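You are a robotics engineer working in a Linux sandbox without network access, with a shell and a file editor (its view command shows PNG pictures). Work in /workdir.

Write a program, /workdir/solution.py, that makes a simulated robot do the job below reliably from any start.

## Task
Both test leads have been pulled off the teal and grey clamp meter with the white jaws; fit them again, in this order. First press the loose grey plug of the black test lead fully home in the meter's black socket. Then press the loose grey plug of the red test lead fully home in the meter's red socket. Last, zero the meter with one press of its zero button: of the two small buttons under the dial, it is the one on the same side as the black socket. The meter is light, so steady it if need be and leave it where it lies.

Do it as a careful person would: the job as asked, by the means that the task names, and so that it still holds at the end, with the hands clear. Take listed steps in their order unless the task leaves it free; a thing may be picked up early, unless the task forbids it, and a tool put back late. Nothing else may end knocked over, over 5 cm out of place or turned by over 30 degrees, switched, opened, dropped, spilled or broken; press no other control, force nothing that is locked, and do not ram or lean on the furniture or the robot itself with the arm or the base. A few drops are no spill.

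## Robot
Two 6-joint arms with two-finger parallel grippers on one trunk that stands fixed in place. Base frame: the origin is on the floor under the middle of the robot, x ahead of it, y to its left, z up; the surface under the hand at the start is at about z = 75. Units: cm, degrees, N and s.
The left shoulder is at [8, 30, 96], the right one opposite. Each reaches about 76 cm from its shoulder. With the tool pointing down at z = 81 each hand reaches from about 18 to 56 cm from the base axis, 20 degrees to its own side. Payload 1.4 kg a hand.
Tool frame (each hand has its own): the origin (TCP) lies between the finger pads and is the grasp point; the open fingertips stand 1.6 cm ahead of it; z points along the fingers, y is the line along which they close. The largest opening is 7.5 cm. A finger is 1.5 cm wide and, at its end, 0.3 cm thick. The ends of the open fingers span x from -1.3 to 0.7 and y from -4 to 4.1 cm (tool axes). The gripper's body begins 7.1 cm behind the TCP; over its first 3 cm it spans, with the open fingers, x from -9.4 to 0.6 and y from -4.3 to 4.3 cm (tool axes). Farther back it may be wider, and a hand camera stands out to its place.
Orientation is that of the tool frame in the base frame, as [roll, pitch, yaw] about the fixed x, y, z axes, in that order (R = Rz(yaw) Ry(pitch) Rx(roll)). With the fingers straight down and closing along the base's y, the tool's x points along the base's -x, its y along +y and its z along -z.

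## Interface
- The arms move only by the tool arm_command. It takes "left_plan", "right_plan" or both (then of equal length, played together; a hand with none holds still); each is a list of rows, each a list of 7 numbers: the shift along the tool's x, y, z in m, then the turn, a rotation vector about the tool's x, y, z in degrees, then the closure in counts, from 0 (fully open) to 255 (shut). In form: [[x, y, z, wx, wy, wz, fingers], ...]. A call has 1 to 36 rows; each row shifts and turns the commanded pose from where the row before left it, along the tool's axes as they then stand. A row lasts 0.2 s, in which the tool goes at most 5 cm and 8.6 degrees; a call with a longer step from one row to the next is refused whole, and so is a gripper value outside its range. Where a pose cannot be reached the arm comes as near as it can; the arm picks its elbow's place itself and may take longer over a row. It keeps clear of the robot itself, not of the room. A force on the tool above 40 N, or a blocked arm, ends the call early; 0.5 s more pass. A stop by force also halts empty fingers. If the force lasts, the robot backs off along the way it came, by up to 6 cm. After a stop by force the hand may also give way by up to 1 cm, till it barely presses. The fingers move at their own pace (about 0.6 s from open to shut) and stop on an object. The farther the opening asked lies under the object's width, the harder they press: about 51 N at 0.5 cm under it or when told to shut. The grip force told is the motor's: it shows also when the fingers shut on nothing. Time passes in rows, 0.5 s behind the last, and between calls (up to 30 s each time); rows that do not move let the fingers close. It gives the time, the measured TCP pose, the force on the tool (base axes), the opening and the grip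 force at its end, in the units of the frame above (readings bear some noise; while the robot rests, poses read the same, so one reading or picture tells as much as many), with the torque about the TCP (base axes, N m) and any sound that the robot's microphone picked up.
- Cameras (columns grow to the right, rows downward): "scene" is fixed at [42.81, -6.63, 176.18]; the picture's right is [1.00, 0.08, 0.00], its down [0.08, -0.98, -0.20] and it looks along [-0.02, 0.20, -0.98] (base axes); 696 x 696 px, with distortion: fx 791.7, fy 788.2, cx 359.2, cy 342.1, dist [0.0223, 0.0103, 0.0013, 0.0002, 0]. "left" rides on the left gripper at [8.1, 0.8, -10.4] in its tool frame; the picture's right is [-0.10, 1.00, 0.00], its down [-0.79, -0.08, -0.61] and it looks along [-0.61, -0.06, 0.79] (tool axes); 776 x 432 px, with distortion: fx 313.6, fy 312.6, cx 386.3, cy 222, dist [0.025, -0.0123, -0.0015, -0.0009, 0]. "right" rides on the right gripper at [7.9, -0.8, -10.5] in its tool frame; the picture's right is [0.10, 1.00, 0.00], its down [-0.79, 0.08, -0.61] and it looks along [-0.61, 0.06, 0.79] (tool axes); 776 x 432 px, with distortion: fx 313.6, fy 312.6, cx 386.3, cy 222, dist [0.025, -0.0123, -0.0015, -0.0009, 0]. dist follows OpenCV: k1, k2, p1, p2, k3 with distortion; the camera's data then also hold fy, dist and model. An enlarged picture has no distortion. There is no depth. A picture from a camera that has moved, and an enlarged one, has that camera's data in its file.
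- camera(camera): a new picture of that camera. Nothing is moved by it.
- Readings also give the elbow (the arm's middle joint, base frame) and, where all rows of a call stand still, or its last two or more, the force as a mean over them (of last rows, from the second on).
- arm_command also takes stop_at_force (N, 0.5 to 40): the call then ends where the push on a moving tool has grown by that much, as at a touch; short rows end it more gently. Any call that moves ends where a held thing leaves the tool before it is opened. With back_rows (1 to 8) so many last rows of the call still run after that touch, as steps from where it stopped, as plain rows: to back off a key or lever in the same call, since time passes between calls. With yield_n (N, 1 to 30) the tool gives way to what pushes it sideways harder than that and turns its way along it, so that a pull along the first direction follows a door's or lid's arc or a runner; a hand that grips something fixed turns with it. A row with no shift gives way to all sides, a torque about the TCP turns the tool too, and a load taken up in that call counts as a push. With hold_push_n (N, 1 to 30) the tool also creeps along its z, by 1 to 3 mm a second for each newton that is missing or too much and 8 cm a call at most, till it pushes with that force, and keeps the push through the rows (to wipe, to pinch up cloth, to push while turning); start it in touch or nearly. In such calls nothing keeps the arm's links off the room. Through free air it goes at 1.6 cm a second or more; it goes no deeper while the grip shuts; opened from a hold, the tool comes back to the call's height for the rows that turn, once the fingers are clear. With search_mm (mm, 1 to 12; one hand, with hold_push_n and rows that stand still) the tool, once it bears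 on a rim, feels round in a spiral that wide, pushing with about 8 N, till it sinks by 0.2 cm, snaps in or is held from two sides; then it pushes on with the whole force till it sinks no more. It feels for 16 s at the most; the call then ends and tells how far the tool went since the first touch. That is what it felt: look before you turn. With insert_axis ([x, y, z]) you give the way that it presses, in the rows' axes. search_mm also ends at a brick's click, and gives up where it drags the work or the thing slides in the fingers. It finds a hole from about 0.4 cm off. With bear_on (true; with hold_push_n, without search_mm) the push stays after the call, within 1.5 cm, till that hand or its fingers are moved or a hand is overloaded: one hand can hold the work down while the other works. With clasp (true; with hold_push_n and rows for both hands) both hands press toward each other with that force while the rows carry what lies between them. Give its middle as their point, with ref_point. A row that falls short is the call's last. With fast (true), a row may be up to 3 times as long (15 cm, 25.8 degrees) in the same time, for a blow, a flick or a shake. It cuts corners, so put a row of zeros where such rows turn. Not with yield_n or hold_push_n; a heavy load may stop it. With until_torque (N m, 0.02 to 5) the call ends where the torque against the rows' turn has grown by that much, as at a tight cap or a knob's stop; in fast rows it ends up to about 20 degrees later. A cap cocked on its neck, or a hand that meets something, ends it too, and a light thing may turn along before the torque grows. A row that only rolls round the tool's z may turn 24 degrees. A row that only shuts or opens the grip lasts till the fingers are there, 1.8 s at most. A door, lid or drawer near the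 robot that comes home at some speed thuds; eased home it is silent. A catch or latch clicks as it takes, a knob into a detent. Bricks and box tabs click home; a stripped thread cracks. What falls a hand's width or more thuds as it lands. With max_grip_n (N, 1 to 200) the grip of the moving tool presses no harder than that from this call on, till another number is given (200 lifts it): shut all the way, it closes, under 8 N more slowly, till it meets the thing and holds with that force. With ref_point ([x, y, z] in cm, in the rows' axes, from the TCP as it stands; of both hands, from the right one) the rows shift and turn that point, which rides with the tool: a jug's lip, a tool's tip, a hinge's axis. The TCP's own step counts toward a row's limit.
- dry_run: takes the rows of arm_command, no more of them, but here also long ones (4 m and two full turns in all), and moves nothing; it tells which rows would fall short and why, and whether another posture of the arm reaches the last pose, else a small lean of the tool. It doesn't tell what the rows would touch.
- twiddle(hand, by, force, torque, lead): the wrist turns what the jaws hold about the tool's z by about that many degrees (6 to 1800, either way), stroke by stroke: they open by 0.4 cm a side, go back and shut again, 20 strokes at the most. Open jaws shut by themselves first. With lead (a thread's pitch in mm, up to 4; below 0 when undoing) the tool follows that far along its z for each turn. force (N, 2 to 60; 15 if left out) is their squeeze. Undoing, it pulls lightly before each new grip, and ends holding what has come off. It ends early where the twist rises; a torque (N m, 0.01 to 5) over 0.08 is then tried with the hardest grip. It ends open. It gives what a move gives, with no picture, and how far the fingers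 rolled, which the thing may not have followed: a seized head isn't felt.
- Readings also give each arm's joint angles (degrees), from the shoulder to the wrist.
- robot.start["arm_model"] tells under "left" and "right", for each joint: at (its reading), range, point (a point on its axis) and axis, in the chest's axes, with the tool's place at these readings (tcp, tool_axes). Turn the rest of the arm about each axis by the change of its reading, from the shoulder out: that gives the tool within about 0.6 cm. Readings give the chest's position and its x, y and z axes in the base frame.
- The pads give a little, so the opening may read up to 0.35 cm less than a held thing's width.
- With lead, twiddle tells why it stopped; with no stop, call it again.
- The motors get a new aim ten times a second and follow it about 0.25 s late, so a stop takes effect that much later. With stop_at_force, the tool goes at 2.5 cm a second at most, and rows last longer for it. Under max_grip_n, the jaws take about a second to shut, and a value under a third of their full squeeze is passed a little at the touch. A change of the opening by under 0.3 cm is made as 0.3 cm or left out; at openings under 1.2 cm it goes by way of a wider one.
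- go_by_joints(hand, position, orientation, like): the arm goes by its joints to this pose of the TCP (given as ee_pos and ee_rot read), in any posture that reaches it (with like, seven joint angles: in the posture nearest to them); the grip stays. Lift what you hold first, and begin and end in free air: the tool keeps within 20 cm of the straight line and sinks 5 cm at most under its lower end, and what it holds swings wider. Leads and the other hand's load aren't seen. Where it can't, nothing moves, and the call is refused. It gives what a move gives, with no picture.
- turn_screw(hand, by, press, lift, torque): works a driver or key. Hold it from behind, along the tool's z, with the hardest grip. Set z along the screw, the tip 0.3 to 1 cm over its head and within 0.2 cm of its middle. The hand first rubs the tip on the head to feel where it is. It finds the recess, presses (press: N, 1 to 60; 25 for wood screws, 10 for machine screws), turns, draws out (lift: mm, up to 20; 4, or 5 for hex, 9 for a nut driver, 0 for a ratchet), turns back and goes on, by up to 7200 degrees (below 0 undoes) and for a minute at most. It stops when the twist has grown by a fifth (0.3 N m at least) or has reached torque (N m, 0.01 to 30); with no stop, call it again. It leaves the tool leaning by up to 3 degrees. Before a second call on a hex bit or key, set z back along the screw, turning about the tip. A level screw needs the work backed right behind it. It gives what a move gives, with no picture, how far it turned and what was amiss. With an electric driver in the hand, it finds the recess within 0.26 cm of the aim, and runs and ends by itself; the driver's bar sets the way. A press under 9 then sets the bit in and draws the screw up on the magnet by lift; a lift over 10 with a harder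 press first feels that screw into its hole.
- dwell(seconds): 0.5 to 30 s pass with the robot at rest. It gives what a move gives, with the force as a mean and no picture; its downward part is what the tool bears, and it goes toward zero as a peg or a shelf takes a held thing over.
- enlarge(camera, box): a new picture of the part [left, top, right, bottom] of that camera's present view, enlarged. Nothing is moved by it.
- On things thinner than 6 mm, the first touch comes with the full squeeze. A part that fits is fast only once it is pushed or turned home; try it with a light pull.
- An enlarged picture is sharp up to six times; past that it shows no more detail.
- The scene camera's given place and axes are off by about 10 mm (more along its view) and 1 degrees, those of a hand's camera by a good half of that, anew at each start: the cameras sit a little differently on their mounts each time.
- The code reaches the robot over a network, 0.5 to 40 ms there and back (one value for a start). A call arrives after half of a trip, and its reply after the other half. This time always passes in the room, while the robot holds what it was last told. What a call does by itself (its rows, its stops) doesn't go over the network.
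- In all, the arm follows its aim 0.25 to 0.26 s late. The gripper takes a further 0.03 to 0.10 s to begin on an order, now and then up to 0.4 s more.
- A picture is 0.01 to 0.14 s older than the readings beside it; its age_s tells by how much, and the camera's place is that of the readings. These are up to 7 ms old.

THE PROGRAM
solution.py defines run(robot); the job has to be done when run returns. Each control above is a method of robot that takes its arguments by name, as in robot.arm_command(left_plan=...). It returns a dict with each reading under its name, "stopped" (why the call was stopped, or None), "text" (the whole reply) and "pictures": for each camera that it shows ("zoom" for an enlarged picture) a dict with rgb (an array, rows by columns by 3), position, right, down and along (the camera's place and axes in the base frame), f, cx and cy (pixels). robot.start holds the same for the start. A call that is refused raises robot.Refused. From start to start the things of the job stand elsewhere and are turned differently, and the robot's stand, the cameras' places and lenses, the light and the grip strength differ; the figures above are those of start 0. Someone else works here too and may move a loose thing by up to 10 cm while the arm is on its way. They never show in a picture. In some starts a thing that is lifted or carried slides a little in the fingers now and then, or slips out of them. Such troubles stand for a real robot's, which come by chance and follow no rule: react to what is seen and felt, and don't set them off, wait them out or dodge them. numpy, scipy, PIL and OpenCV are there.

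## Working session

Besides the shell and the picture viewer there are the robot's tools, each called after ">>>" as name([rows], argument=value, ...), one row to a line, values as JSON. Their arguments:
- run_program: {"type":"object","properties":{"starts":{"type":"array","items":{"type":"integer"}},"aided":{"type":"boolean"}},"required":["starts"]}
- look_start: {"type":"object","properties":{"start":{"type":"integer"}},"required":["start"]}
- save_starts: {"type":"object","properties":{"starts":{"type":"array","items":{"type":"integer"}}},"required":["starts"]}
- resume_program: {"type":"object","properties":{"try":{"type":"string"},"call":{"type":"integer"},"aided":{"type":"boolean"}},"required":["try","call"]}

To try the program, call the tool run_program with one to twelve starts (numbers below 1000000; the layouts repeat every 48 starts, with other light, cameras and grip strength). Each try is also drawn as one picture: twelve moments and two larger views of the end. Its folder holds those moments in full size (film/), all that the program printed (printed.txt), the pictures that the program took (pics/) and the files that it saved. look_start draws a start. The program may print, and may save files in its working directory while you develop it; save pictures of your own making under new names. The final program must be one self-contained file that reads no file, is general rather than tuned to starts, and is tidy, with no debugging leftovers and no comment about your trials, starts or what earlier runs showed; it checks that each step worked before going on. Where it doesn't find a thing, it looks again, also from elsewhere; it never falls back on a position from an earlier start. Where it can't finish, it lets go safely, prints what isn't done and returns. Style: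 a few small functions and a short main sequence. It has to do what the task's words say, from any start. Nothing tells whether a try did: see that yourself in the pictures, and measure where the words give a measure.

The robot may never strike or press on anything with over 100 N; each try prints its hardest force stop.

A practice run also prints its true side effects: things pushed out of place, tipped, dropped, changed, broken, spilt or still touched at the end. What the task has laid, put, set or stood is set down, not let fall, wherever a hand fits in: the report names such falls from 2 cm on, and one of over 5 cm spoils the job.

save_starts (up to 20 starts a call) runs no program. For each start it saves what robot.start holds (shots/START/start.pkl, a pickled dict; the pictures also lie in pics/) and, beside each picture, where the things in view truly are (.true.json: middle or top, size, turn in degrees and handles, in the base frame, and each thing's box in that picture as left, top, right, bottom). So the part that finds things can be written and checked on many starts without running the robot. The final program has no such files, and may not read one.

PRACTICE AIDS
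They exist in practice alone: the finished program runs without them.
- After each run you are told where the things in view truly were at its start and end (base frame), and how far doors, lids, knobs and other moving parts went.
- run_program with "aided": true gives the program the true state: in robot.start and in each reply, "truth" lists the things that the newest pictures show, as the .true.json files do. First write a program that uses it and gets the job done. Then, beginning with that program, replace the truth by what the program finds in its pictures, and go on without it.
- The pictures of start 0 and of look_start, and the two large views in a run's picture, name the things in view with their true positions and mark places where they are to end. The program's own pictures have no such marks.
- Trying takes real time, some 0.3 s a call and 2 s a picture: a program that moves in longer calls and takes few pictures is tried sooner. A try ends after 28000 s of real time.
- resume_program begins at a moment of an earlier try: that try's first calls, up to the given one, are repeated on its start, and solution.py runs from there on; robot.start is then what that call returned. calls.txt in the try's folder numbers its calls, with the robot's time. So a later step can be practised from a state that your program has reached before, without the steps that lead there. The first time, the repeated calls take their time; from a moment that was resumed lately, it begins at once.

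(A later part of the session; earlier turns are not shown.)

```bash
cd /workdir; for d in runs/03[0-9]_* runs/04*; do if [ -f $d/log.txt ]; then c=$(grep HEARD $d/log.txt | grep -o click | wc -l); echo -n "$(basename $d):$c "; fi; done; echo; for d in runs/03[0-9]_* runs/04*; do if [ -f $d/log.txt ]; then c=$(grep HEARD $d/log.txt | grep -o click | wc -l); if [ $c -ge 2 ]; then echo == $d; grep -B6 -A3 'HEARD.*click' $d/log.txt | cut -c1-150; fi; fi; done | tail -80
```

```text
030_start36:1 030_start37:1 030_start38:1 030_start39:1 030_start40:1 030_start41:1 030_start42:0 030_start43:1 030_start44:1 030_start45:0 030_start46:1 030_start47:1 031_start58:0 031_start60:1 031_start71:1 031_start74:1 031_start75:1 031_start76:1 031_start77:1 031_start80:1 031_start84:1 031_start87:1 031_start90:1 031_start93:0 032_start93:1 033_start101:1 033_start106:0 033_start113:0 033_start124:1 033_start130:1 033_start132:1 033_start137:0 033_start138:1 033_start140:0 033_start141:0 033_start143:2 033_start99:1 035_start137:0 036_start22:0 036_start4:0 036_start9:0 037_start192:2 037_start194:2 037_start197:1 037_start201:1 037_start207:0 037_start211:1 037_start212:8 037_start217:1 037_start228:1 037_start233:0 037_start236:1 037_start237:0 038_start207:0 039_start243:1 039_start250:0 039_start252:1 039_start255:1 039_start260:1 039_start267:1 039_start274:1 039_start279:1 039_start280:1 039_start281:1 039_start284:1 039_start285:1 040_start288:1 040_start289:1 040_start290:1 040_start291:2 040_start292:0 040_start293:1 040_start294:1 040_start295:1 040_start296:1 040_start297:1 040_start298:1 040_start299:1 041_start300:1 041_start301:1 041_start302:1 041_start303:0 041_start304:0 041_start305:1 041_start306:1 041_start307:1 041_start308:1 041_start309:1 041_start310:1 041_start311:1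 042_start312:1 042_start313:1 042_start314:1 042_start315:1 042_start316:1 042_start317:1 042_start318:1 042_start319:1 042_start320:1 042_start321:1 042_start322:1 042_start323:1 043_start324:0 043_start325:1 043_start326:1 043_start327:1 043_start328:1 043_start329:1 043_start330:0 043_start331:1 043_start332:1 043_start333:2 043_start334:1 043_start335:1 
166 283.8 HEARD click, click
166 283.8   move l 2 [50.08  1.93 79.68] h60 t8 r-9 lag [ 0.07 -0.17 -0.64] F [-5.8  2.9  0.1] gap 0.0 lee16
167 284.8   move l 1 [51.3   1.31 85.76] h60 t8 r-16 lag [ 0.17 -0.2   0.16] F [-5.9  3.1 -1.4] gap 0.0 lee16
167 284.8 DONE zero_meter
== runs/037_start212
124 187.1  nudge [-0.21  0.07 -0.87]
125 188.6   move r 5 [60.49 -8.35 80.66] h-10 t43 r-10 lag [-2.14 -0.49 -3.41] F [ 0.5 -0.3  4.4] gap 0.96 lee14
126 188.6  fit right red [60.76 -8.8  78.64] z[-0.06  0.14  0.99] h-25 0.54 36 moved [-0.03  0.03  0.01] 2
126 188.6  fit right red [61.27 -8.91 78.53] z[-0.07  0.16  0.98] h-25 0.59 38 moved [ 0.14  0.05 -0.15] 1
127 188.6  fit right meter [60.86 -7.63 77.9 ] z[0.05 0.07 1.  ] h-15 0.71 128 moved [ 0.03  0.05 -0.08] 0
127 188.6   base [0.2  0.   0.66]
128 191.4 HEARD click, click, click
128 191.4   move r 4 [59.66 -8.67 80.59] h-10 t41 r-11 lag [-1.31 -0.17 -1.34] F [2.9 0.8 1.1] gap 0.97 lee14
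128 191.4  settle [0.8  0.46 1.41] 7.7
129 193.9 HEARD click
129 193.9   move r 10 [59.77 -8.49 81.85] h-5 t33 r-6 lag [-0.42 -0.04 -1.2 ] F [ 0.2 -0.8  2.2] gap 0.96 lee8
130 193.9  fit right red [59.76 -8.77 79.76] z[0.1  0.05 0.99] h-19 0.52 33 moved [ 0.02 -0.03 -0.02] 1
130 193.9  fit right red [60.24 -8.83 79.58] z[0.06 0.08 0.99] h-21 0.61 39 moved [ 0.11  0.07 -0.14] 4
--
132 196.9   move r 3 [60.14 -8.34 81.41] h-5 t34 r-6 lag [-0.49 -0.1  -1.4 ] F [-0.3  0.   2. ] gap 0.97 lee8
133 196.9  fit right red [60.67 -8.71 79.15] z[0.06 0.09 0.99] h-21 0.58 36 moved [ 0.03 -0.01 -0.  ] 1
133 196.9  fit right red [60.33 -8.66 79.27] z[0.08 0.11 0.99] h-21 0.56 38 moved [-0.72  0.19  0.13] 2
134 196.9  fit right meter [60.95 -7.65 78.03] z[0.03 0.06 1.  ] h-15 0.74 153 moved [ 0.07 -0.06  0.01] 0
134 196.9   base [-0.02  0.05  1.04]
134 196.9  nudge [-0.08 -0.16 -1.34]
135 199.7 HEARD click
135 199.7   move r 6 [60.34 -8.46 81.03] h-6 t35 r-7 lag [-0.77 -0.13 -2.37] F [3.  3.4 6.1] gap 0.97 lee9
135 199.7  nudge [-0.3  -0.02 -0.96]
136 201.3   move r 5 [60.6  -8.28 80.73] h-6 t37 r-6 lag [-1.34 -0.33 -3.05] F [1.6 2.1 6. ] gap 0.97 lee10
137 201.3  fit right red [61.22 -8.6  78.46] z[0.02 0.1  0.99] h-20 0.51 31 moved [ 0.    0.07 -0.03] 2
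137 201.3  fit right red [61.26 -8.61 78.45] z[0.02 0.1  0.99] h-22 0.53 33 moved [-0.34  0.13 -0.02] 2
138 201.3  fit right meter [61.38 -7.79 77.94] z[0.03 0.06 1.  ] h-15 0.75 146 moved [ 0.43 -0.13 -0.09] 0
138 201.3   base [0.05 0.35 0.47]
139 204.1   move r 4 [60.56 -8.29 80.86] h-6 t36 r-6 lag [-1.3  -0.32 -1.18] F [8.1 4.8 0.6] gap 0.97 lee9
139 204.1  settle [-0.11 -0.24  1.46] 2.9
140 206.6 HEARD click
140 206.6   move r 10 [59.51 -8.76 81.94] h-6 t33 r-4 lag [-0.25 -0.14 -0.78] F [ 0.3 -0.7  1.2] gap 0.97 lee9
141 206.6  fit right red [60.04 -9.05 79.61] z[0.08 0.06 1.  ] h-22 0.50 32 moved [ 0.07 -0.07 -0.01] 2
141 206.6  fit right red [60.12 -9.07 79.57] z[0.08 0.07 0.99] h-10 0.46 32 moved [-0.29  0.13 -0.02] 12
--
146 213.7   move r 3 [60.25 -8.45 81.47] h-6 t35 r-4 lag [-0.09 -0.12 -0.67] F [-4.  -2.5  0.9] gap 0.97 lee10
147 213.7  fit right red [60.87 -8.77 79.18] z[0.03 0.06 1.  ] h-21 0.58 37 moved [ 0.03 -0.06 -0.01] 1
147 213.7  fit right red [60.5  -8.71 79.31] z[0.05 0.08 1.  ] h-21 0.53 34 moved [-0.74  0.2   0.13] 1
148 213.7  fit right meter [61.32 -7.64 78.02] z[0.03 0.06 1.  ] h-15 0.79 165 moved [ 0.02 -0.02 -0.02] 0
148 213.7   base [-0.16 -0.07  1.09]
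148 213.7  nudge [ 0.05 -0.05 -1.36]
149 216.4 HEARD click
149 216.4   move r 6 [60.48 -8.36 80.96] h-6 t36 r-4 lag [-0.28 -0.26 -1.54] F [-1.1  0.7  3.4] gap 0.97 lee10
149 216.4  nudge [-0.2  -0.15 -0.85]
150 217.7   move r 4 [60.73 -8.41 80.71] h-6 t37 r-5 lag [-0.73 -0.35 -2.15] F [2.2 1.4 4.4] gap 0.97 lee12
151 217.7  fit right red [61.4  -8.66 78.45] z[-0.    0.07  1.  ] h-22 0.53 31 moved [-0.03  0.1  -0.01] 0
151 217.7  fit right red [61.47 -8.66 78.42] z[-0.    0.06  1.  ] h-19 0.52 30 moved [-0.31  0.15 -0.04] 3
152 217.7  fit right meter [61.61 -7.78 77.96] z[0.03 0.06 1.  ] h-15 0.76 138 moved [ 0.29 -0.14 -0.06] 0
152 217.7   base [0.02 0.28 0.43]
153 220.2 HEARD click
153 220.2   move r 4 [60.67 -8.44 80.91] h-6 t37 r-5 lag [-0.67 -0.32 -0.35] F [-0.1  0.8  0.8] gap 0.97 lee11
153 220.2 PRINT Lifting the plug again: it does not snap home.
154 221.5   move r 4 [59.72 -8.82 85.34] h-6 t34 r-6 lag [0.28 0.06 1.22] F [-0.7  0.  -2.9] gap 0.97 lee6
== runs/040_start291
137 251.8   move l 1 [55.61 -4.6  80.46] h-35 t37 r0 lag [-0.02  0.26 -0.84] F [-1.4  0.6  2.7] gap 0.0 lee11
138 252.6   move l 1 [55.55 -4.58 80.28] h-35 t36 r0 lag [ 0.01  0.25 -0.76] F [-1.9  1.2  0.6] gap 0.0 lee11
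139 253.3   move l 1 [55.56 -4.56 80.26] h-35 t36 r0 lag [-0.02  0.25 -0.84] F [-2.6  2.   1.4] gap 0.0 lee11
140 254.0   move l 1 [55.55 -4.53 80.15] h-35 t36 r0 lag [-0.03  0.24 -0.83] F [-2.9  2.6  2.2] gap 0.0 lee11
141 254.7   move l 1 [55.55 -4.52 80.1 ] h-35 t36 r0 lag [-0.06  0.24 -0.89] F [-1.8  0.9  1.6] gap 0.0 lee11
142 255.4   move l 1 [55.55 -4.53 80.  ] h-35 t36 r0 lag [-0.08  0.27 -0.89] F [-1.2  0.5  2. ] gap 0.0 lee11
143 256.1 HEARD click, click
143 256.1   move l 1 [55.6  -4.51 79.87] h-35 t36 r0 lag [-0.16  0.27 -0.86] F [-6.6  3.7  2.1] gap 0.0 lee11
144 256.8   move l 1 [56.82 -5.26 86.22] h-35 t42 r0 lag [ 0.03 -0.13  0.89] F [-3.4  1.9 -1.5] gap 0.0 lee11
144 256.8 DONE zero_meter
== runs/043_start333
200 370.1   move r 1 [53.08 -3.43 80.5 ] h134 t8 r-10 lag [ 0.27  0.02 -0.72] F [-5.9 -2.9 -0.3] gap 0.0 lee9
201 370.8   move r 1 [53.07 -3.41 80.5 ] h134 t8 r-10 lag [ 0.27 -0.01 -0.77] F [-2.9 -2.2  0.7] gap 0.0 lee9
202 371.6   move r 1 [53.08 -3.4  80.5 ] h134 t7 r-10 lag [ 0.24 -0.03 -0.83] F [-1.5 -0.9  0.7] gap 0.0 lee9
203 372.3   move r 1 [53.07 -3.39 80.49] h134 t7 r-10 lag [ 0.24 -0.05 -0.87] F [-1.9 -0.1  1. ] gap 0.0 lee9
204 373.1   move r 1 [53.14 -3.46 80.38] h134 t7 r-10 lag [ 0.15  0.01 -0.82] F [-2.7 -2.9  0.4] gap 0.0 lee9
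205 373.8   move r 1 [53.11 -3.41 80.39] h134 t7 r-10 lag [ 0.17 -0.05 -0.88] F [-0.3  0.3  0.6] gap 0.0 lee9
206 374.6 HEARD click, click
206 374.6   move r 1 [53.11 -3.42 80.37] h134 t7 r-10 lag [ 0.15 -0.05 -0.92] F [-8.7 -5.5  1. ] gap 0.0 lee9
207 375.3   move r 1 [54.19 -2.71 86.43] h134 t6 r-16 lag [0.22 0.07 0.4 ] F [-5.  -2.9 -1.2] gap 0.0 lee10
207 375.3 DONE zero_meter
```

```bash
cd /workdir; awk '$1>=153 && $1<=256' runs/043_start330/log.txt | cut -c1-170 | head -230
```

```text
153 308.9  fit right red [54.34 -7.18 84.79] z[ 0.02 -0.01  1.  ] h-97 0.34 18 moved [ 0.   -0.01  0.04] 1
153 308.9  fit right red [54.52 -7.17 85.01] z[0.05 0.01 1.  ] h-98 0.41 19 moved [0.23 0.41 0.22] 3
153 308.9  fit right red [54.15 -8.45 85.11] z[0.01 0.1  0.99] h-104 0.37 23 moved [-0.1  -0.47  0.34] 10
153 308.9 CARRY yaw 168 sl0 h85 t33 r1
153 308.9  settle [ 0.33  1.83 -4.57] 8.5
154 320.7   move r 9 [54.97 -6.4  82.2 ] h76 t32 r3 lag [ 0.05  0.03 -0.14] F [-3.8 -1.4  1.5] gap 0.99 lee9
155 320.7  fit right red [55.06 -5.62 80.35] z[0.05 0.   1.  ] h-105 0.33 18 moved [-0.01 -0.01 -0.06] 1
155 320.7  fit right red [55.02 -5.89 80.4 ] z[0.06 0.1  0.99] h-103 0.52 23 moved [0.06 0.12 0.04] 6
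155 320.7  fit right red [55.01 -5.91 80.41] z[0.06 0.1  0.99] h-103 0.53 24 moved [0.16 0.48 0.04] 6
156 320.7  fit right meter [53.38 -5.04 78.3 ] z[0.04 0.   1.  ] h89 0.78 130 moved [-0.06  0.21  0.1 ] 1
156 320.7   base [-0.55 -0.4   2.18]
156 320.7  settle [-0.41  0.48 -0.12] 1.1
157 327.2   move r 9 [54.52 -5.73 82.08] h77 t32 r2 lag [ 0.07 -0.14 -0.14] F [ 2.4 -0.2  1.4] gap 0.99 lee10
158 327.2  fit right red [54.63 -4.95 80.21] z[0.04 0.02 1.  ] h-105 0.26 13 moved [-0.    0.02 -0.07] 2
158 327.2  fit right red [54.6  -5.22 80.26] z[0.05 0.12 0.99] h-103 0.48 21 moved [0.08 0.12 0.04] 6
158 327.2  fit right red [54.59 -5.26 80.28] z[0.05 0.12 0.99] h-103 0.49 22 moved [0.17 0.47 0.04] 6
159 327.2  fit right meter [53.35 -5.07 78.29] z[0.04 0.   1.  ] h89 0.75 123 moved [-0.03 -0.03 -0.01] 0
159 327.2   base [0.11 0.02 2.04]
159 327.2  nudge [-0.04 -0.2  -1.15]
160 332.5   move r 4 [54.53 -5.91 81.15] h77 t31 r2 lag [ 0.   -0.15 -0.38] F [-1.9 -0.7  0.7] gap 0.99 lee12
161 332.5  fit right red [54.65 -5.25 79.33] z[0.03 0.01 1.  ] h-104 0.32 18 moved [-0.   -0.08 -0.02] 1
161 332.5  fit right red [54.63 -4.96 79.28] z[ 0.06 -0.05  1.  ] h-103 0.37 21 moved [ 0.08  0.68 -0.05] 4
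161 332.5  fit right red [54.45 -6.07 79.58] z[0.04 0.09 1.  ] h-122 0.35 29 moved [-0.01 -0.05  0.24] 19
162 332.5  fit right meter [53.44 -5.09 78.25] z[ 0.04 -0.    1.  ] h89 0.70 87 moved [ 0.08 -0.03 -0.04] 0
162 332.5   base [-0.04  0.04  1.14]
162 332.5  nudge [-0.03 -0.04 -1.42]
163 338.3   move r 6 [54.51 -5.87 80.01] h77 t31 r2 lag [-0.01 -0.23 -0.67] F [-0.4 -1.1  2.1] gap 0.99 lee13
164 338.3  fit right red [54.61 -5.19 78.17] z[0.03 0.   1.  ] h-104 0.33 19 moved [-0.02 -0.06 -0.04] 1
164 338.3  fit right red [54.6  -5.44 78.21] z[0.03 0.08 1.  ] h-103 0.36 18 moved [0.08 0.13 0.03] 4
164 338.3  fit right red [54.44 -6.14 78.46] z[0.04 0.1  0.99] h-91 0.43 25 moved [ 0.02 -0.17  0.29] 14
165 338.3  fit right meter [53.44 -5.09 78.23] z[0.04 0.   1.  ] h89 0.70 66 moved [-0.    0.   -0.02] 0
165 338.3   base [-0.01  0.01  0.02]
166 344.0   move r 4 [54.14 -6.05 80.29] h77 t31 r3 lag [ 0.36 -0.05  1.05] F [ 5.3  1.8 -1.7] gap 0.99 lee11
166 344.0  settle [0.48 0.15 1.71] 1.4
167 346.6   move r 10 [54.74 -5.86 83.05] h77 t32 r1 lag [ 0.19 -0.12  0.  ] F [2.  1.7 0.3] gap 0.99 lee10
168 346.6  fit right red [54.83 -5.12 81.27] z[ 0.02 -0.02  1.  ] h-104 0.36 18 moved [-0.04 -0.04  0.  ] 1
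168 346.6  fit right red [54.99 -5.14 81.53] z[0.07 0.   1.  ] h-105 0.45 22 moved [0.25 0.37 0.27] 3
168 346.6  fit right red [54.92 -4.89 81.1 ] z[0.03 0.04 1.  ] h-104 0.41 21 moved [ 0.28  1.   -0.16] 3
169 346.6  fit right meter [53.34 -5.07 78.26] z[ 0.04 -0.    1.  ] h89 0.72 131 moved [-0.09  0.02  0.03] 0
169 346.6   base [ 0.03 -0.2   3.06]
169 346.6  nudge [-0.25 -0.07 -1.02]
170 352.0   move r 4 [54.41 -5.97 81.97] h77 t32 r2 lag [ 0.27 -0.08  0.05] F [-8.3 -3.7 -0.1] gap 0.99 lee12
171 352.0  fit right red [54.59 -5.2  80.1 ] z[0.04 0.01 1.  ] h-105 0.28 15 moved [ 0.06 -0.   -0.07] 2
171 352.0  fit right red [54.5  -5.28 80.09] z[0.05 0.1  0.99] h-102 0.46 21 moved [ 0.01  0.31 -0.02] 6
171 352.0  fit right red [54.53 -5.52 80.17] z[0.06 0.11 0.99] h-103 0.47 20 moved [0.15 0.45 0.05] 6
172 352.0  fit right meter [53.4  -5.07 78.25] z[ 0.04 -0.    1.  ] h89 0.75 115 moved [ 0.06 -0.   -0.01] 0
172 352.0   base [-0.1   0.16  1.97]
172 352.0  nudge [ 0.1   0.05 -1.1 ]
173 357.5   move r 4 [54.69 -5.85 81.29] h77 t32 r1 lag [ 0.09 -0.15 -0.39] F [-1.9 -0.7  1.5] gap 0.99 lee12
174 357.5  fit right red [54.84 -5.02 79.43] z[0.02 0.   1.  ] h-104 0.27 15 moved [ 0.01  0.06 -0.07] 1
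174 357.5  fit right red [54.89 -4.9  79.34] z[0.02 0.06 1.  ] h-103 0.41 23 moved [ 0.15  0.51 -0.09] 3
174 357.5  fit right red [54.85 -5.23 79.44] z[0.06 0.1  0.99] h-104 0.45 19 moved [0.21 0.57 0.01] 6
175 357.5  fit right meter [53.41 -5.07 78.23] z[0.04 0.   1.  ] h89 0.75 105 moved [ 0.01  0.   -0.02] 0
175 357.5   base [ 0.03 -0.15  1.32]
175 357.5  nudge [-0.18 -0.07 -0.44]
176 362.9   move r 2 [54.68 -5.87 80.88] h77 t32 r1 lag [-0.07 -0.2  -0.42] F [-0.2  1.1  2.1] gap 0.99 lee13
177 362.9  fit right red [54.82 -5.12 79.04] z[ 0.02 -0.01  1.  ] h-103 0.32 18 moved [-0.   -0.02 -0.05] 0
177 362.9  fit right red [54.85 -5.04 79.02] z[ 0.01 -0.02  1.  ] h-103 0.32 19 moved [ 0.12  0.47 -0.02] 1
177 362.9  fit right red [54.84 -4.91 78.92] z[0.06 0.12 0.99] h-96 0.38 16 moved [ 0.21  0.99 -0.12] 10
178 362.9  fit right meter [53.46 -5.1  78.23] z[0.04 0.   1.  ] h89 0.74 83 moved [ 0.05 -0.03 -0.  ] 0
178 362.9   base [ 0.04 -0.12  0.92]
178 362.9  nudge [-0.13 -0.08 -0.03]
179 367.9   move r 2 [54.57 -6.04 80.67] h76 t32 r2 lag [-0.05 -0.09 -0.27] F [5.3 1.7 1.4] gap 0.99 lee13
180 367.9  fit right red [54.73 -5.32 78.81] z[ 0.04 -0.    1.  ] h-104 0.29 15 moved [ 0.03 -0.04 -0.07] 0
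180 367.9  fit right red [54.74 -5.19 78.79] z[ 0.03 -0.03  1.  ] h-105 0.35 21 moved [ 0.11  0.51 -0.02] 2
180 367.9  fit right red [54.73 -5.26 78.73] z[0.05 0.06 1.  ] h-104 0.39 19 moved [ 0.2   0.84 -0.08] 4
181 367.9  fit right meter [53.46 -5.11 78.25] z[0.04 0.   1.  ] h89 0.69 69 moved [ 0.01 -0.01  0.02] 0
181 367.9   base [-0.14 -0.01  0.68]
181 367.9  nudge [-0.04  0.08 -0.95]
182 374.3   move r 5 [54.56 -5.85 79.99] h76 t32 r2 lag [-0.08 -0.2  -0.55] F [-0.4 -1.   1.7] gap 0.99 lee13
183 374.3  fit right red [54.68 -5.14 78.16] z[ 0.03 -0.01  1.  ] h-104 0.31 17 moved [-0.02 -0.06 -0.04] 0
183 374.3  fit right red [54.67 -5.44 78.2 ] z[0.05 0.05 1.  ] h-104 0.38 18 moved [0.09 0.09 0.05] 4
183 374.3  fit right red [54.54 -5.93 78.38] z[0.05 0.08 1.  ] h-118 0.33 24 moved [ 0.06 -0.01  0.22] 15
184 374.3  fit right meter [53.45 -5.03 78.22] z[0.04 0.   1.  ] h89 0.67 61 moved [-0.01  0.08 -0.03] 0
184 374.3   base [-0.02 -0.03  0.03]
185 379.8   move r 4 [54.09 -6.04 80.32] h76 t31 r3 lag [ 0.39 -0.01  1.12] F [-2.8 -0.7 -1.6] gap 0.99 lee12
185 379.8  settle [0.55 0.16 1.67] 1.4
186 382.3   move r 10 [54.84 -5.73 83.39] h76 t33 r1 lag [ 0.14 -0.17 -0.27] F [ 0.8 -0.1  0.5] gap 0.99 lee10
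187 382.3  fit right red [54.99 -4.95 81.56] z[0.02 0.   1.  ] h-104 0.32 17 moved [-0.01  0.   -0.04] 1
187 382.3  fit right red [55.02 -4.58 81.5 ] z[ 0.01 -0.05  1.  ] h-104 0.33 20 moved [ 0.13  0.76 -0.07] 3
187 382.3  fit right red [55.13 -4.18 81.35] z[-0.01 -0.05  1.  ] h-105 0.39 22 moved [ 0.34  1.54 -0.22] 3
188 382.3  fit right meter [53.29 -5.02 78.28] z[ 0.04 -0.    1.  ] h89 0.75 140 moved [-0.16  0.01  0.07] 0
188 382.3   base [ 0.12 -0.37  3.38]
188 382.3  nudge [-0.43 -0.17 -1.34]
189 387.3   move r 4 [54.45 -5.88 82.1 ] h77 t32 r1 lag [ 0.1  -0.19 -0.33] F [ 0.4 -0.4  0.9] gap 0.99 lee12
190 387.3  fit right red [54.58 -5.12 80.25] z[0.02 0.01 1.  ] h-105 0.26 13 moved [-0.01 -0.01 -0.06] 1
190 387.3  fit right red [54.53 -5.4  80.3 ] z[0.04 0.11 0.99] h-103 0.45 20 moved [0.06 0.11 0.04] 6
190 387.3  fit right red [54.56 -5.32 80.27] z[0.03 0.11 0.99] h-103 0.44 19 moved [0.18 0.58 0.01] 6
191 387.3  fit right meter [53.35 -5.07 78.25] z[ 0.04 -0.    1.  ] h88 0.75 120 moved [ 0.06 -0.05 -0.03] 0
191 387.3   base [-0.01  0.05  2.11]
191 387.3  nudge [-0.01 -0.05 -1.23]
192 392.9   move r 4 [54.48 -5.84 81.04] h77 t32 r1 lag [ 0.05 -0.27 -0.52] F [-0.5  0.3  1.1] gap 0.99 lee13
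193 392.9  fit right red [54.62 -5.12 79.2 ] z[ 0.02 -0.01  1.  ] h-103 0.28 16 moved [ 0.   -0.05 -0.05] 1
193 392.9  fit right red [54.61 -4.83 79.16] z[ 0.05 -0.06  1.  ] h-103 0.38 22 moved [ 0.08  0.68 -0.04] 3
193 392.9  fit right red [54.62 -5.32 79.21] z[0.04 0.11 0.99] h-103 0.47 20 moved [0.18 0.57 0.02] 7
194 392.9  fit right meter [53.39 -5.11 78.23] z[0.04 0.   1.  ] h89 0.66 82 moved [ 0.04 -0.04 -0.02] 0
194 392.9   base [0.06 0.02 1.07]
194 392.9  nudge [-0.05 -0.13 -1.33]
195 398.4   move r 6 [54.44 -5.92 79.99] h76 t32 r1 lag [ 0.04 -0.32 -0.81] F [-4.7 -2.2  2.3] gap 0.99 lee14
196 398.4  fit right red [54.55 -5.22 78.14] z[0.02 0.   1.  ] h-104 0.33 18 moved [-0.03 -0.06 -0.06] 0
196 398.4  fit right red [54.5  -5.46 78.21] z[0.02 0.02 1.  ] h-103 0.35 19 moved [0.05 0.16 0.08] 1
196 398.4  fit right red [54.59 -5.06 78.03] z[0.02 0.07 1.  ] h-103 0.42 19 moved [ 0.23  0.94 -0.12] 4
197 398.4  fit right meter [53.42 -5.09 78.19] z[0.04 0.   1.  ] h89 0.71 68 moved [ 0.03  0.02 -0.04] 0
197 398.4   base [-0.05  0.05  0.05]
198 410.0   move r 33 [54.42 -5.87 80.01] h76 t32 r1 lag [ 0.02 -0.05 -0.02] F [-3.9 -1.8  0.2] gap 0.99 lee14
198 410.0 PRESS 17
199 410.0  fit right red [54.54 -5.16 78.17] z[ 0.01 -0.    1.  ] h-104 0.30 15 moved [-0.03 -0.05 -0.05] 0
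199 410.0  fit right red [54.5  -5.32 78.22] z[0.03 0.01 1.  ] h-103 0.38 20 moved [0.05 0.23 0.05] 1
199 410.0  fit right red [54.58 -5.27 78.15] z[-0.    0.09  1.  ] h-103 0.46 21 moved [ 0.22  0.67 -0.02] 5
200 410.0  fit right meter [53.4  -5.01 78.23] z[0.04 0.   1.  ] h89 0.70 66 moved [-0.01  0.08  0.04] 0
200 410.0   base [-0.07  0.04  0.03]
201 414.5   move r 4 [54.07 -5.97 80.7 ] h76 t31 r2 lag [0.37 0.05 1.29] F [10.2  2.5 -2.9] gap 0.99 lee13
201 414.5 PRINT Lifting the plug again: it does not snap home.
202 415.9   move r 4 [53.99 -6.02 86.33] h76 t31 r2 lag [0.45 0.1  1.66] F [-2.7 -1.7 -2.4] gap 0.99 lee7
202 415.9 INSERT False
203 415.9  fit right red [54.07 -5.27 84.46] z[0.05 0.02 1.  ] h-104 0.25 13 moved [-0.02  0.01 -0.06] 1
203 415.9  fit right red [54.16 -4.84 84.28] z[0.04 0.04 1.  ] h-104 0.35 20 moved [ 0.19  0.82 -0.2 ] 1
203 415.9  fit right red [54.03 -5.56 84.52] z[0.06 0.13 0.99] h-103 0.50 23 moved [0.15 0.48 0.03] 6
204 418.8   move r 3 [53.79 -7.92 85.55] h76 t30 r4 lag [ 0.46 -0.21  1.07] F [9.7 3.9 0.4] gap 0.99 lee9
205 418.8  fit right meter [53.43 -5.29 78.34] z[0.05 0.   1.  ] h88 0.76 188 moved [-0.01 -0.04  0.14] 0
206 418.8  fit right red [53.83 -7.17 83.69] z[0.07 0.01 1.  ] h-103 0.33 17 moved [-0.01  0.02 -0.05] 1
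206 418.8  fit right red [53.79 -7.3  83.73] z[0.1  0.06 0.99] h-102 0.41 19 moved [0.05 0.26 0.03] 4
206 418.8  fit right red [53.63 -8.13 83.96] z[0.13 0.12 0.98] h-119 0.31 23 moved [-0.01 -0.19  0.25] 18
206 418.8 CARRY yaw 168 sl0 h76 t30 r4
206 418.8  settle [ 0.88  1.78 -3.44] 1.5
207 430.0   move r 9 [55.08 -6.17 83.46] h76 t33 r2 lag [ 0.08 -0.15 -0.23] F [-0.8 -1.   1.1] gap 0.99 lee10
208 430.0  fit right red [55.2  -5.36 81.65] z[ 0.03 -0.02  1.  ] h-104 0.33 20 moved [-0.02  0.   -0.03] 0
208 430.0  fit right red [55.21 -5.46 81.63] z[0.03 0.08 1.  ] h-103 0.52 25 moved [ 0.11  0.29 -0.02] 6
208 430.0  fit right red [55.39 -4.52 81.39] z[ 0.01 -0.07  1.  ] h-105 0.41 26 moved [ 0.39  1.62 -0.25] 3
209 430.0  fit right meter [53.27 -5.02 78.29] z[ 0.04 -0.    1.  ] h88 0.74 149 moved [-0.16  0.28 -0.04] 1
209 430.0   base [-0.3  -0.61  3.46]
209 430.0  settle [-0.67  0.24 -1.39] 1.4
210 436.5   move r 8 [54.45 -5.88 82.19] h76 t32 r2 lag [ 0.05 -0.18 -0.35] F [ 0.3 -0.7  1.2] gap 0.99 lee11
211 436.5  fit right red [54.54 -5.16 80.38] z[ 0.03 -0.01  1.  ] h-105 0.31 17 moved [-0.04 -0.05 -0.01] 1
211 436.5  fit right red [54.53 -5.35 80.37] z[0.04 0.11 0.99] h-103 0.44 19 moved [ 0.09  0.2  -0.02] 7
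211 436.5  fit right red [54.5  -5.49 80.42] z[0.05 0.12 0.99] h-103 0.46 20 moved [0.16 0.45 0.04] 8
212 436.5  fit right meter [53.29 -5.06 78.26] z[0.04 0.   1.  ] h88 0.76 121 moved [ 0.02 -0.05 -0.04] 0
212 436.5   base [-0.02  0.01  2.19]
212 436.5  nudge [-0.05 -0.06 -1.3 ]
213 442.2   move r 4 [54.37 -5.91 81.  ] h76 t32 r2 lag [ 0.07 -0.21 -0.47] F [-0.8 -0.7  1.1] gap 0.99 lee12
214 442.2  fit right red [54.49 -5.21 79.15] z[ 0.04 -0.    1.  ] h-103 0.33 18 moved [ 0.   -0.06 -0.05] 1
214 442.2  fit right red [54.48 -5.15 79.15] z[ 0.04 -0.02  1.  ] h-103 0.35 19 moved [ 0.08  0.45 -0.  ] 1
214 442.2  fit right red [54.47 -5.11 79.04] z[0.05 0.1  0.99] h-102 0.44 20 moved [ 0.16  0.88 -0.11] 6
215 442.2  fit right meter [53.4  -5.06 78.22] z[ 0.04 -0.    1.  ] h88 0.65 76 moved [ 0.11  0.   -0.04] 0
215 442.2   base [-0.06  0.16  1.03]
215 442.2  nudge [ 0.14 -0.03 -0.15]
216 448.0   move r 2 [54.38 -5.93 80.71] h76 t32 r2 lag [ 0.19 -0.21 -0.34] F [-2.3 -0.7  1. ] gap 0.99 lee12
217 448.0  fit right red [54.49 -5.18 78.84] z[0.04 0.   1.  ] h-103 0.27 15 moved [-0.02 -0.   -0.07] 0
217 448.0  fit right red [54.59 -4.69 78.64] z[ 0.03 -0.03  1.  ] h-104 0.36 23 moved [ 0.2   0.87 -0.21] 2
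217 448.0  fit right red [54.58 -4.97 78.72] z[0.04 0.07 1.  ] h-103 0.40 20 moved [ 0.27  0.99 -0.14] 4
218 448.0  fit right meter [53.39 -5.06 78.23] z[0.04 0.   1.  ] h88 0.73 79 moved [-0.01 -0.    0.01] 0
218 448.0   base [-0.08  0.12  0.73]
218 448.0  nudge [ 0.07 -0.   -1.  ]
219 453.1   move r 5 [54.52 -5.91 80.02] h76 t32 r2 lag [ 0.12 -0.23 -0.65] F [-1.8 -1.4  3.2] gap 0.99 lee13
220 453.1  fit right red [54.62 -5.22 78.14] z[ 0.03 -0.    1.  ] h-103 0.33 19 moved [-0.02 -0.07 -0.08] 0
220 453.1  fit right red [54.51 -5.74 78.27] z[0.07 0.07 1.  ] h-103 0.38 20 moved [-0.02 -0.13  0.13] 5
220 453.1  fit right red [54.46 -5.97 78.36] z[0.06 0.08 1.  ] h-116 0.36 26 moved [0.02 0.03 0.21] 14
221 453.1  fit right meter [53.44 -5.1  78.19] z[0.04 0.   1.  ] h88 0.73 68 moved [ 0.05 -0.04 -0.03] 0
221 453.1   base [-0.02  0.01  0.07]
222 463.8   move r 33 [54.44 -5.81 80.  ] h77 t32 r2 lag [ 0.08 -0.1   0.02] F [-9.5 -3.1  0.6] gap 0.99 lee13
222 463.8 PRESS 17
223 463.8  fit right red [54.6  -5.08 78.16] z[0.04 0.01 1.  ] h-104 0.30 15 moved [ 0.03 -0.02 -0.04] 1
223 463.8  fit right red [54.55 -5.46 78.25] z[0.06 0.05 1.  ] h-105 0.36 18 moved [0.05 0.01 0.08] 3
223 463.8  fit right red [54.43 -5.93 78.41] z[0.03 0.1  0.99] h-92 0.41 23 moved [ 0.03 -0.07  0.24] 13
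224 463.8  fit right meter [53.39 -5.03 78.24] z[0.04 0.   1.  ] h89 0.71 69 moved [-0.05  0.07  0.05] 0
224 463.8   base [0.   0.03 0.  ]
225 469.0   move r 4 [54.09 -5.91 80.42] h77 t31 r3 lag [0.43 0.   1.6 ] F [ 0.6  0.3 -3.1] gap 0.99 lee11
225 469.0  settle [0.49 0.1  1.57] 1.2
226 471.5   move r 10 [54.78 -5.63 84.  ] h77 t33 r1 lag [ 0.18 -0.22 -0.4 ] F [-2.9 -0.7  1.5] gap 0.99 lee10
227 471.5  fit right red [54.91 -4.84 82.17] z[ 0.02 -0.    1.  ] h-104 0.35 19 moved [-0.03 -0.01 -0.06] 1
227 471.5  fit right red [54.98 -4.71 82.07] z[-0.    0.06  1.  ] h-103 0.49 23 moved [ 0.17  0.51 -0.09] 4
227 471.5  fit right red [54.99 -4.92 82.13] z[-0.03  0.08  1.  ] h-103 0.53 25 moved [ 0.27  0.7  -0.03] 6
228 471.5  fit right meter [53.24 -5.03 78.25] z[ 0.04 -0.    1.  ] h88 0.73 157 moved [-0.15  0.    0.01] 0
228 471.5   base [ 0.25 -0.33  4.04]
228 471.5  nudge [-0.41 -0.24 -2.01]
229 477.9   move r 6 [54.39 -5.81 81.85] h77 t33 r1 lag [ 0.12 -0.29 -0.28] F [0.  0.6 1.3] gap 0.99 lee13
230 477.9  fit right red [54.52 -5.02 80.01] z[0.02 0.   1.  ] h-103 0.28 16 moved [-0.02  0.   -0.06] 1
230 477.9  fit right red [54.49 -5.29 80.08] z[0.03 0.1  0.99] h-102 0.48 21 moved [0.06 0.11 0.06] 6
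230 477.9  fit right red [54.47 -5.34 80.09] z[0.03 0.1  0.99] h-102 0.43 19 moved [0.14 0.46 0.08] 6
231 477.9  fit right meter [53.33 -5.07 78.23] z[ 0.04 -0.    1.  ] h88 0.72 114 moved [ 0.09 -0.04 -0.02] 0
231 477.9   base [0.08 0.09 1.89]
231 477.9  nudge [ 0.04 -0.09 -1.04]
232 483.0   move r 4 [54.51 -5.87 80.96] h76 t33 r1 lag [ 0.04 -0.3  -0.44] F [-0.4 -0.3  2.6] gap 0.99 lee14
233 483.0  fit right red [54.65 -5.11 79.1 ] z[0.02 0.   1.  ] h-103 0.33 18 moved [-0.02 -0.02 -0.08] 1
233 483.0  fit right red [54.66 -5.19 79.07] z[0.01 0.1  0.99] h-103 0.42 20 moved [ 0.11  0.31 -0.03] 6
233 483.0  fit right red [54.63 -5.32 79.11] z[0.02 0.11 0.99] h-103 0.47 22 moved [0.17 0.57 0.01] 6
234 483.0  fit right meter [53.37 -5.06 78.23] z[0.04 0.   1.  ] h88 0.71 84 moved [0.04 0.   0.01] 0
234 483.0   base [ 0.   -0.04  0.99]
234 483.0  nudge [-0.09 -0.01 -1.28]
235 489.5   move r 6 [54.49 -5.86 79.96] h76 t33 r1 lag [-0.03 -0.32 -0.73] F [-0.6 -1.   2.5] gap 0.99 lee15
236 489.5  fit right red [54.65 -5.09 78.09] z[ 0.02 -0.01  1.  ] h-104 0.28 15 moved [ 0.   -0.01 -0.09] 0
236 489.5  fit right red [54.58 -5.64 78.25] z[0.05 0.04 1.  ] h-105 0.35 17 moved [ 0.02 -0.16  0.17] 4
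236 489.5  fit right red [54.51 -5.92 78.35] z[0.01 0.09 1.  ] h-92 0.40 22 moved [ 0.05 -0.06  0.26] 13
237 489.5  fit right meter [53.42 -5.05 78.2 ] z[0.04 0.   1.  ] h88 0.70 65 moved [ 0.05  0.01 -0.04] 0
237 489.5   base [ 0.   -0.02  0.03]
238 501.2   move r 33 [54.47 -5.82 80.05] h76 t32 r1 lag [ 0.02 -0.04 -0.09] F [ 4.8  1.2 -0.3] gap 0.99 lee15
238 501.2 PRESS 17
239 501.2  fit right red [54.7  -5.09 78.23] z[ 0.02 -0.02  1.  ] h-105 0.23 12 moved [ 0.07 -0.05 -0.03] 1
239 501.2  fit right red [54.76 -5.08 78.17] z[0.04 0.02 1.  ] h-106 0.32 16 moved [ 0.16  0.4  -0.05] 3
239 501.2  fit right red [54.55 -5.66 78.37] z[0.01 0.11 0.99] h-92 0.40 21 moved [0.05 0.21 0.15] 14
240 501.2  fit right meter [53.42 -5.02 78.24] z[0.04 0.   1.  ] h88 0.74 69 moved [0.   0.03 0.04] 0
240 501.2   base [0.01 0.   0.07]
241 506.7   move r 4 [54.07 -5.94 80.43] h76 t32 r2 lag [0.42 0.08 1.53] F [ 4.9  2.2 -2.7] gap 0.99 lee14
241 506.7  settle [ 0.49 -0.03  1.63] 0.4
242 509.2   move r 10 [54.71 -5.74 83.78] h77 t33 r1 lag [ 0.26 -0.17 -0.18] F [-2.7 -1.4  0.7] gap 0.99 lee10
243 509.2  fit right red [54.83 -4.94 81.96] z[ 0.02 -0.02  1.  ] h-103 0.29 16 moved [-0.03  0.   -0.04] 1
243 509.2  fit right red [54.96 -4.47 81.79] z[-0.01 -0.04  1.  ] h-103 0.40 23 moved [ 0.22  0.87 -0.16] 2
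243 509.2  fit right red [54.97 -4.19 81.73] z[-0.01 -0.08  1.  ] h-103 0.41 25 moved [ 0.32  1.54 -0.22] 4
244 509.2  fit right meter [53.28 -5.07 78.24] z[ 0.04 -0.    1.  ] h88 0.73 152 moved [-0.14 -0.05 -0.  ] 0
244 509.2   base [ 0.18 -0.21  3.82]
244 509.2  nudge [-0.31 -0.32 -1.73]
245 515.8   move r 5 [54.39 -6.02 82.17] h76 t32 r2 lag [ 0.23 -0.19 -0.32] F [-2.  -1.   1.1] gap 0.99 lee12
246 515.8  fit right red [54.53 -5.21 80.31] z[0.03 0.01 1.  ] h-104 0.27 13 moved [ 0.    0.04 -0.06] 1
246 515.8  fit right red [54.52 -5.37 80.32] z[0.03 0.11 0.99] h-103 0.45 21 moved [ 0.09  0.22 -0.  ] 5
246 515.8  fit right red [54.7  -4.56 80.03] z[0.02 0.07 1.  ] h-103 0.40 17 moved [ 0.36  1.42 -0.3 ] 3
247 515.8  fit right meter [53.34 -5.12 78.26] z[0.04 0.   1.  ] h88 0.77 119 moved [ 0.06 -0.04  0.02] 0
247 515.8   base [-0.12  0.11  2.17]
247 515.8  nudge [ 0.04 -0.05 -1.25]
248 521.2   move r 4 [54.52 -5.94 81.1 ] h77 t32 r1 lag [ 0.13 -0.32 -0.51] F [-0.4 -1.   2. ] gap 0.99 lee13
249 521.2  fit right red [54.63 -5.18 79.3 ] z[ 0.02 -0.03  1.  ] h-102 0.32 18 moved [-0.03 -0.01 -0.01] 2
249 521.2  fit right red [54.68 -5.26 79.23] z[0.02 0.11 0.99] h-103 0.49 22 moved [ 0.14  0.32 -0.06] 8
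249 521.2  fit right red [54.65 -5.34 79.26] z[0.03 0.11 0.99] h-102 0.44 20 moved [ 0.19  0.63 -0.02] 8
250 521.2  fit right meter [53.38 -5.08 78.25] z[0.04 0.   1.  ] h88 0.72 86 moved [ 0.03  0.03 -0.  ] 0
250 521.2   base [-0.06 -0.04  1.11]
250 521.2  nudge [-0.11 -0.1  -1.33]
251 527.4   move r 6 [54.45 -6.06 79.96] h76 t32 r1 lag [ 0.08 -0.29 -0.71] F [-1.4 -0.5  2.7] gap 0.99 lee15
252 527.4  fit right red [54.58 -5.37 78.15] z[ 0.01 -0.    1.  ] h-103 0.32 17 moved [-0.03 -0.06 -0.02] 1
252 527.4  fit right red [54.58 -5.41 78.1 ] z[0.03 0.08 1.  ] h-103 0.41 19 moved [ 0.09  0.35 -0.05] 5
252 527.4  fit right red [54.45 -6.12 78.35] z[0.02 0.1  0.99] h-92 0.44 23 moved [0.06 0.03 0.2 ] 13
253 527.4  fit right meter [53.39 -5.04 78.2 ] z[0.04 0.   1.  ] h88 0.65 60 moved [ 0.01  0.04 -0.06] 0
```

```bash
cd /workdir; cat dev/show.py; cat dev/p2_shapes.py | head -120; cat dev/hook.py
```

```text
exec(open('/workdir/dev/dbg.py').read())
def getview(l):
    p=dict(l['pic']); p['rgb']=cv2.imdecode(p['rgb'],1)
    v=View(p,l['cast'],l['fix']); v.hidden=list(l['hidden']); v.riders=l.get('riders',[]); v.raw=p['rgb']
    return v
def logof(run): return pickle.load(open(glob.glob(f'/workdir/runs/{run}/log.pkl')[0],'rb'))
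def views(run): return {l['n']:l for l in logof(run) if l['tag']=='view'}
def picture(l,marks=True):
    v=getview(l); im=np.ascontiguousarray(v.raw[...,::-1])
    if marks:
        for kind,pose,*_ in l['fits']:
            draw(v,pose,meter_model if kind=='meter' else finger_model(l['gap']) if kind=='finger' else plug_model(kind,True),im)
        for h in v.hidden: cv2.polylines(im,[np.round(h).astype(np.int32)],True,(255,200,0),1)
    return im
if __name__=='__main__' and len(sys.argv)>1:
    raw='-r' in sys.argv; args=[a for a in sys.argv[1:] if a!='-r']; ims=[]; labs=[]
    for a in args:
        if not a.isdigit(): run=a; V=views(a); continue
        n=min(V,key=lambda k:abs(k-int(a))); ims.append(picture(V[n],not raw)); labs.append(f'{run} {n}')
    c=2 if len(ims)<=4 else 3
    sheet(ims,c,776 if c==2 else 600,'a',labs)


# ---------------------------------------------------------------- shapes, as sets of convex parts

def rings(profile, axis=Z, origin=(0, 0, 0)):
    """A turned part from (place along the axis, radius) pairs."""
    a = np.linspace(0, 2 * np.pi, 32, endpoint=False)[:, None]
    circle = np.cos(a) * Y + np.sin(a) * np.cross(axis, Y)
    return np.vstack([origin + s * axis + r * circle for s, r in profile])


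def block(xs, ys, zs):
    return np.array(list(product(xs, ys, zs)), float)


def plug_parts(height, tail_height, neck, length):
    """Origin under the barrel, z up the barrel, x along the tail."""
    up = tail_height * Z
    return {"barrel": rings([(0, 0.35), (0.2, 0.55), (height - 0.229, 0.55), (height - 0.023, 0.416)]),
            "cap": rings([(height - 0.023, 0.416), (height, 0.416)]),
            "neck": rings([(0, 0.513), (neck, 0.513), (neck + 0.218, 0.394)], X, up),
            "tail": rings([(neck + 0.218, 0.394), (length, 0.295)], X, up),
            "lead": rings([(length, 0.18), (length + 0.7, 0.18)], X, up)}


def finger_parts(gap):
    """Both fingers in the tool frame: the slim end of each, and its thick root."""
    def section(side, z, front, thickness):
        pad, rear = gap / 2 + 0.015 * (1.45 - z), -0.57 - 0.79 * (1.45 - z)
        return [(front, side * pad, z), (front, side * (pad + thickness), z), (rear, side * pad, z), (rear, side * (pad + 0.3), z)]

    parts = {}
    for side in (-1, 1):
        kink = section(side, -1.264, 0.705, 0.726)
        parts["end", side] = np.array(section(side, 1.45, 0.69, 0.288) + kink)
        parts["root", side] = np.array(kink + section(side, -3.15, 0.79, 1.392))
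    return parts


TABLE = 75.0
PLUG_SIZES = {"black": (2.903, 2.38, 1.613, 3.24), "red": (1.591, 1.061, 2.066, 4.105)}
RIVAL = {"black": "red", "red": "black"}
BODY = ("barrel", "neck", "tail")
PLUGS = {colour: plug_parts(*sizes) for colour, sizes in PLUG_SIZES.items()}

# The meter's origin is on its face between the sockets, with x toward the jaws and z out of the face.
SOCKETS = {"black": 0.99 * Y, "red": -1.21 * Y}
SEATED = 0.2
JAWS = block((14.5, 22), (-2.6, 2.6), (-1.2,))
ZERO, DIAL = np.array([3.5, 1.1, 0.146]), 6.5 * X
METER = {**{colour: rings([(0, 0.54), (0.08, 0.54)], Z, place) for colour, place in SOCKETS.items()},
         "zero": block((3.15, 3.85), (0.305, 1.895), (0, 0.146)),
         "hold": block((3.15, 3.85), (-1.895, -0.305), (0, 0.146)),
         "dial": rings([(0, 1.627), (0.55, 1.627)], Z, DIAL),
         "bezel": block((9.96, 13.05), (-2.4, 2.4), (0, 0.05)),
         "screen": block((10.3, 12.705), (-2.056, 2.056), (0.05,)),
         "panel": np.vstack([block((x,), (-y, y), (-0.155, 0)) for x, y in ((-1.26, 2.16), (4.09, 2.487), (13.5, 2.62))])}


# ================= development hook
import pickle as _pickle, time as _time, traceback as _tb
np.set_printoptions(precision=2, suppress=True, linewidth=200)
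_LOG=[]; _TXT=[]; _S={'t':0,'n':0,'view':None}; _LIMIT=globals().get('_LIMIT',620)
class _Late(Exception): pass
def _say(*a): _TXT.append(f"{_S['n']:3d} {_S['t']:5.1f} "+' '.join(str(x) for x in a))
def print(*a): _say('PRINT',*a)
def _pp(T): return f"{T[:3,3]} z{T[:3,2]} h{bearing(T[:3,0]):.0f}"
def _tl(T): return f"h{heading_of(T):.0f} t{np.degrees(np.arcsin(-T[2,0])):.0f} r{np.degrees(np.arcsin(T[2,1])):.0f}"
class _Robot:
    def __init__(s,r): s.r=r; s.start=r.start; s.Refused=r.Refused
    def __getattr__(s,name):
        def call(**k):
            if _S['t']>_LIMIT: raise _Late()
            rep=getattr(s.r,name)(**k); _S['n']+=1; _S['t']=rep.get('time_s',_S['t']); _S['reply']=rep
            if rep.get('stopped'): _say('STOPPED',rep['stopped'])
            if rep.get('heard'): _say('HEARD',rep['heard'])
            if name=='arm_command':
                odd=[l for l in rep['text'].split('\n') if l.strip() and 'joints allow' not in l and 'stops so far' not in l and not l.startswith(('left_','right_','time_s','chest','heard','It is shown','pictures'))]
                if odd: _say('  text',' / '.join(odd)[:260])
            return rep
        return call
def _wrap(owner,name,after,before=None):
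    f=owner[name] if isinstance(owner,dict) else getattr(owner,name)
    def g(*a,**k):
        if before: before(*a,**k)
        r=f(*a,**k)
        if after: after(r,*a,**k)
        return r
    if isinstance(owner,dict): owner[name]=g
    else: setattr(owner,name,g)
def _look(v,cam,*a):
    p=dict(_S['reply']['pictures']['zoom']); p['rgb']=cv2.imencode('.jpg',p['rgb'],[1,93])[1]
    v.log=dict(tag='view',riders=v.riders,n=_S['n'],cam=cam.name,pic=p,cast=cam.cast,fix=cam.fix,hidden=v.hidden,pose=getattr(cam,'pose',None),gap=getattr(cam,'gap',None),fits=[]); _LOG.append(v.log)
def _kind(model):
    return 'meter' if model is meter_model else next((c for c in PLUGS if any(cell.cell_contents is PLUGS[c] for cell in model.__closure__)),'finger')
def _best(r,view,model,guesses,*a,**k):
    view.log['hidden']=view.hidden; view.log['fits'].append((_kind(model),r[0],float(r[1]),float(r[2]),guesses[0]))
    _say(' fit',view.log['cam'],_kind(model),_pp(r[0]),f'{r[1]:.2f} {r[2]:.0f} moved',r[0][:3,3]-guesses[0][:3,3],f'{degrees_between(r[0],guesses[0]):.0f}')
def _play(r,arm,poses,**k):
    _say('  move',arm.side[0],len(poses),arm.pose[:3,3],_tl(arm.pose),'lag',arm.aim[:3,3]-arm.pose[:3,3],'F',np.array(arm.reply[arm.side+'_force']),'gap',arm.gap,f'lee{leeway(arm.side,arm.aim):.0f}')
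    _LOG.append(dict(tag='move',n=_S['n'],side=arm.side,aim=arm.aim,pose=arm.pose))
_G=globals()
_wrap(Camera,'look',_look); _wrap(_G,'best_fit',_best); _wrap(Arm,'play',_play)
_wrap(Arm,'calibrate',lambda r,arm:_say('MOUNT',arm.side,arm.mount[:3,3]))
_wrap(Arm,'press',lambda r,arm,p,f:_say('PRESS',f))
_wrap(Arm,'tap',None,lambda *a:_say('TAP')); _wrap(Bench,'make_room',None,lambda *a:_say('ROOM'))
_wrap(Target,'follow',lambda r,t:t.arm.colour and t.thing is THE_METER and _say('  base',(inv(t.pose)@t.arm.pose@t.arm.held)[:3,3]-SOCKETS[t.arm.colour]))
_wrap(Arm,'nudge',None,lambda arm,shift,*a:_say(' nudge',shift))
_wrap(Arm,'settle',None,lambda arm,goal,way:_say(' settle',apply(goal,TIP)-apply(arm.pose,TIP),f'{degrees_between(goal,arm.pose):.1f}'))
_wrap(Bench,'rehearse',lambda r,*a:_say('REHEARSE',r,_S['reply']['text'][:170]))
_wrap(Bench,'survey',lambda r,b:_say('SURVEY',_pp(b.meter),list(b.seated),b.zeroed))
_wrap(Bench,'find_plug',lambda r,b,c:_say('PLUG',c,_pp(r[0]),'anchor',r[1].anchor[:2],f'free {r[1].free:.0f} ease {r[1].ease:.0f} lacks {lacking(c,r[1]):.0f} spots {len(b.spots)}'+' CROSSED'*bool(r[1].crossed)))
_wrap(_G,'reach_for',lambda r,*a:_say('GRASP',r[1].side,r[1].sequel,_pp(r[0].pose),f'cost {r[1].cost:.1f} flip {int(r[1].tool[0,0]>0)}',_tl(r[0].pose@r[1].tool),f'right {degrees_between(r[1].tool,r[1].shut):.0f}'))
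_wrap(_G,'take',lambda r,t,*a:_say('TAKEN',t.arm.gap))
_wrap(_G,'carry',lambda r,*a:_say('CARRY yaw',round(bearing(r[1][:3,0])),f'sl{angle(r[1][:3,2],Z):.0f}',_tl(r[0].arm.pose)))
def _ins(r,bench,meter,seat): _say('INSERT',r)
_wrap(_G,'insert',_ins)
for _n in ('draw_lead','hand_over','lay_down','zero_meter','put_back'): _wrap(_G,_n,lambda r,*a,_n=_n:_say('DONE',_n),lambda *a,_n=_n:_say('BEGIN',_n))
_run=run
def run(robot):
    if robot.start['time_s']>0:
        for sd,y in (('left',30),('right',-30)): rep=robot.go_by_joints(hand=sd,position=[39.8,y,88.5],orientation=[180,0,180])
        pics={c:robot.camera(camera=c)['pictures'][c] for c in ('scene','left','right')}
        robot=_Robot(robot); robot.start=dict(rep,pictures=pics); robot.r.Refused
        try: _run(robot); _say('END')
        except _Late: _say('LATE')
        except Exception: _say('CRASH',_tb.format_exc())
        _pickle.dump(_LOG,open('log.pkl','wb')); open('log.txt','w').write('\n'.join(_TXT)+'\n'); return
    try: _run(_Robot(robot)); _say('END')
    except _Late: _say('LATE')
    except Exception: _say('CRASH',_tb.format_exc())
    finally:
        _pickle.dump(_LOG,open('log.pkl','wb')); open('log.txt','w').write('\n'.join(_TXT)+'\n')
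```

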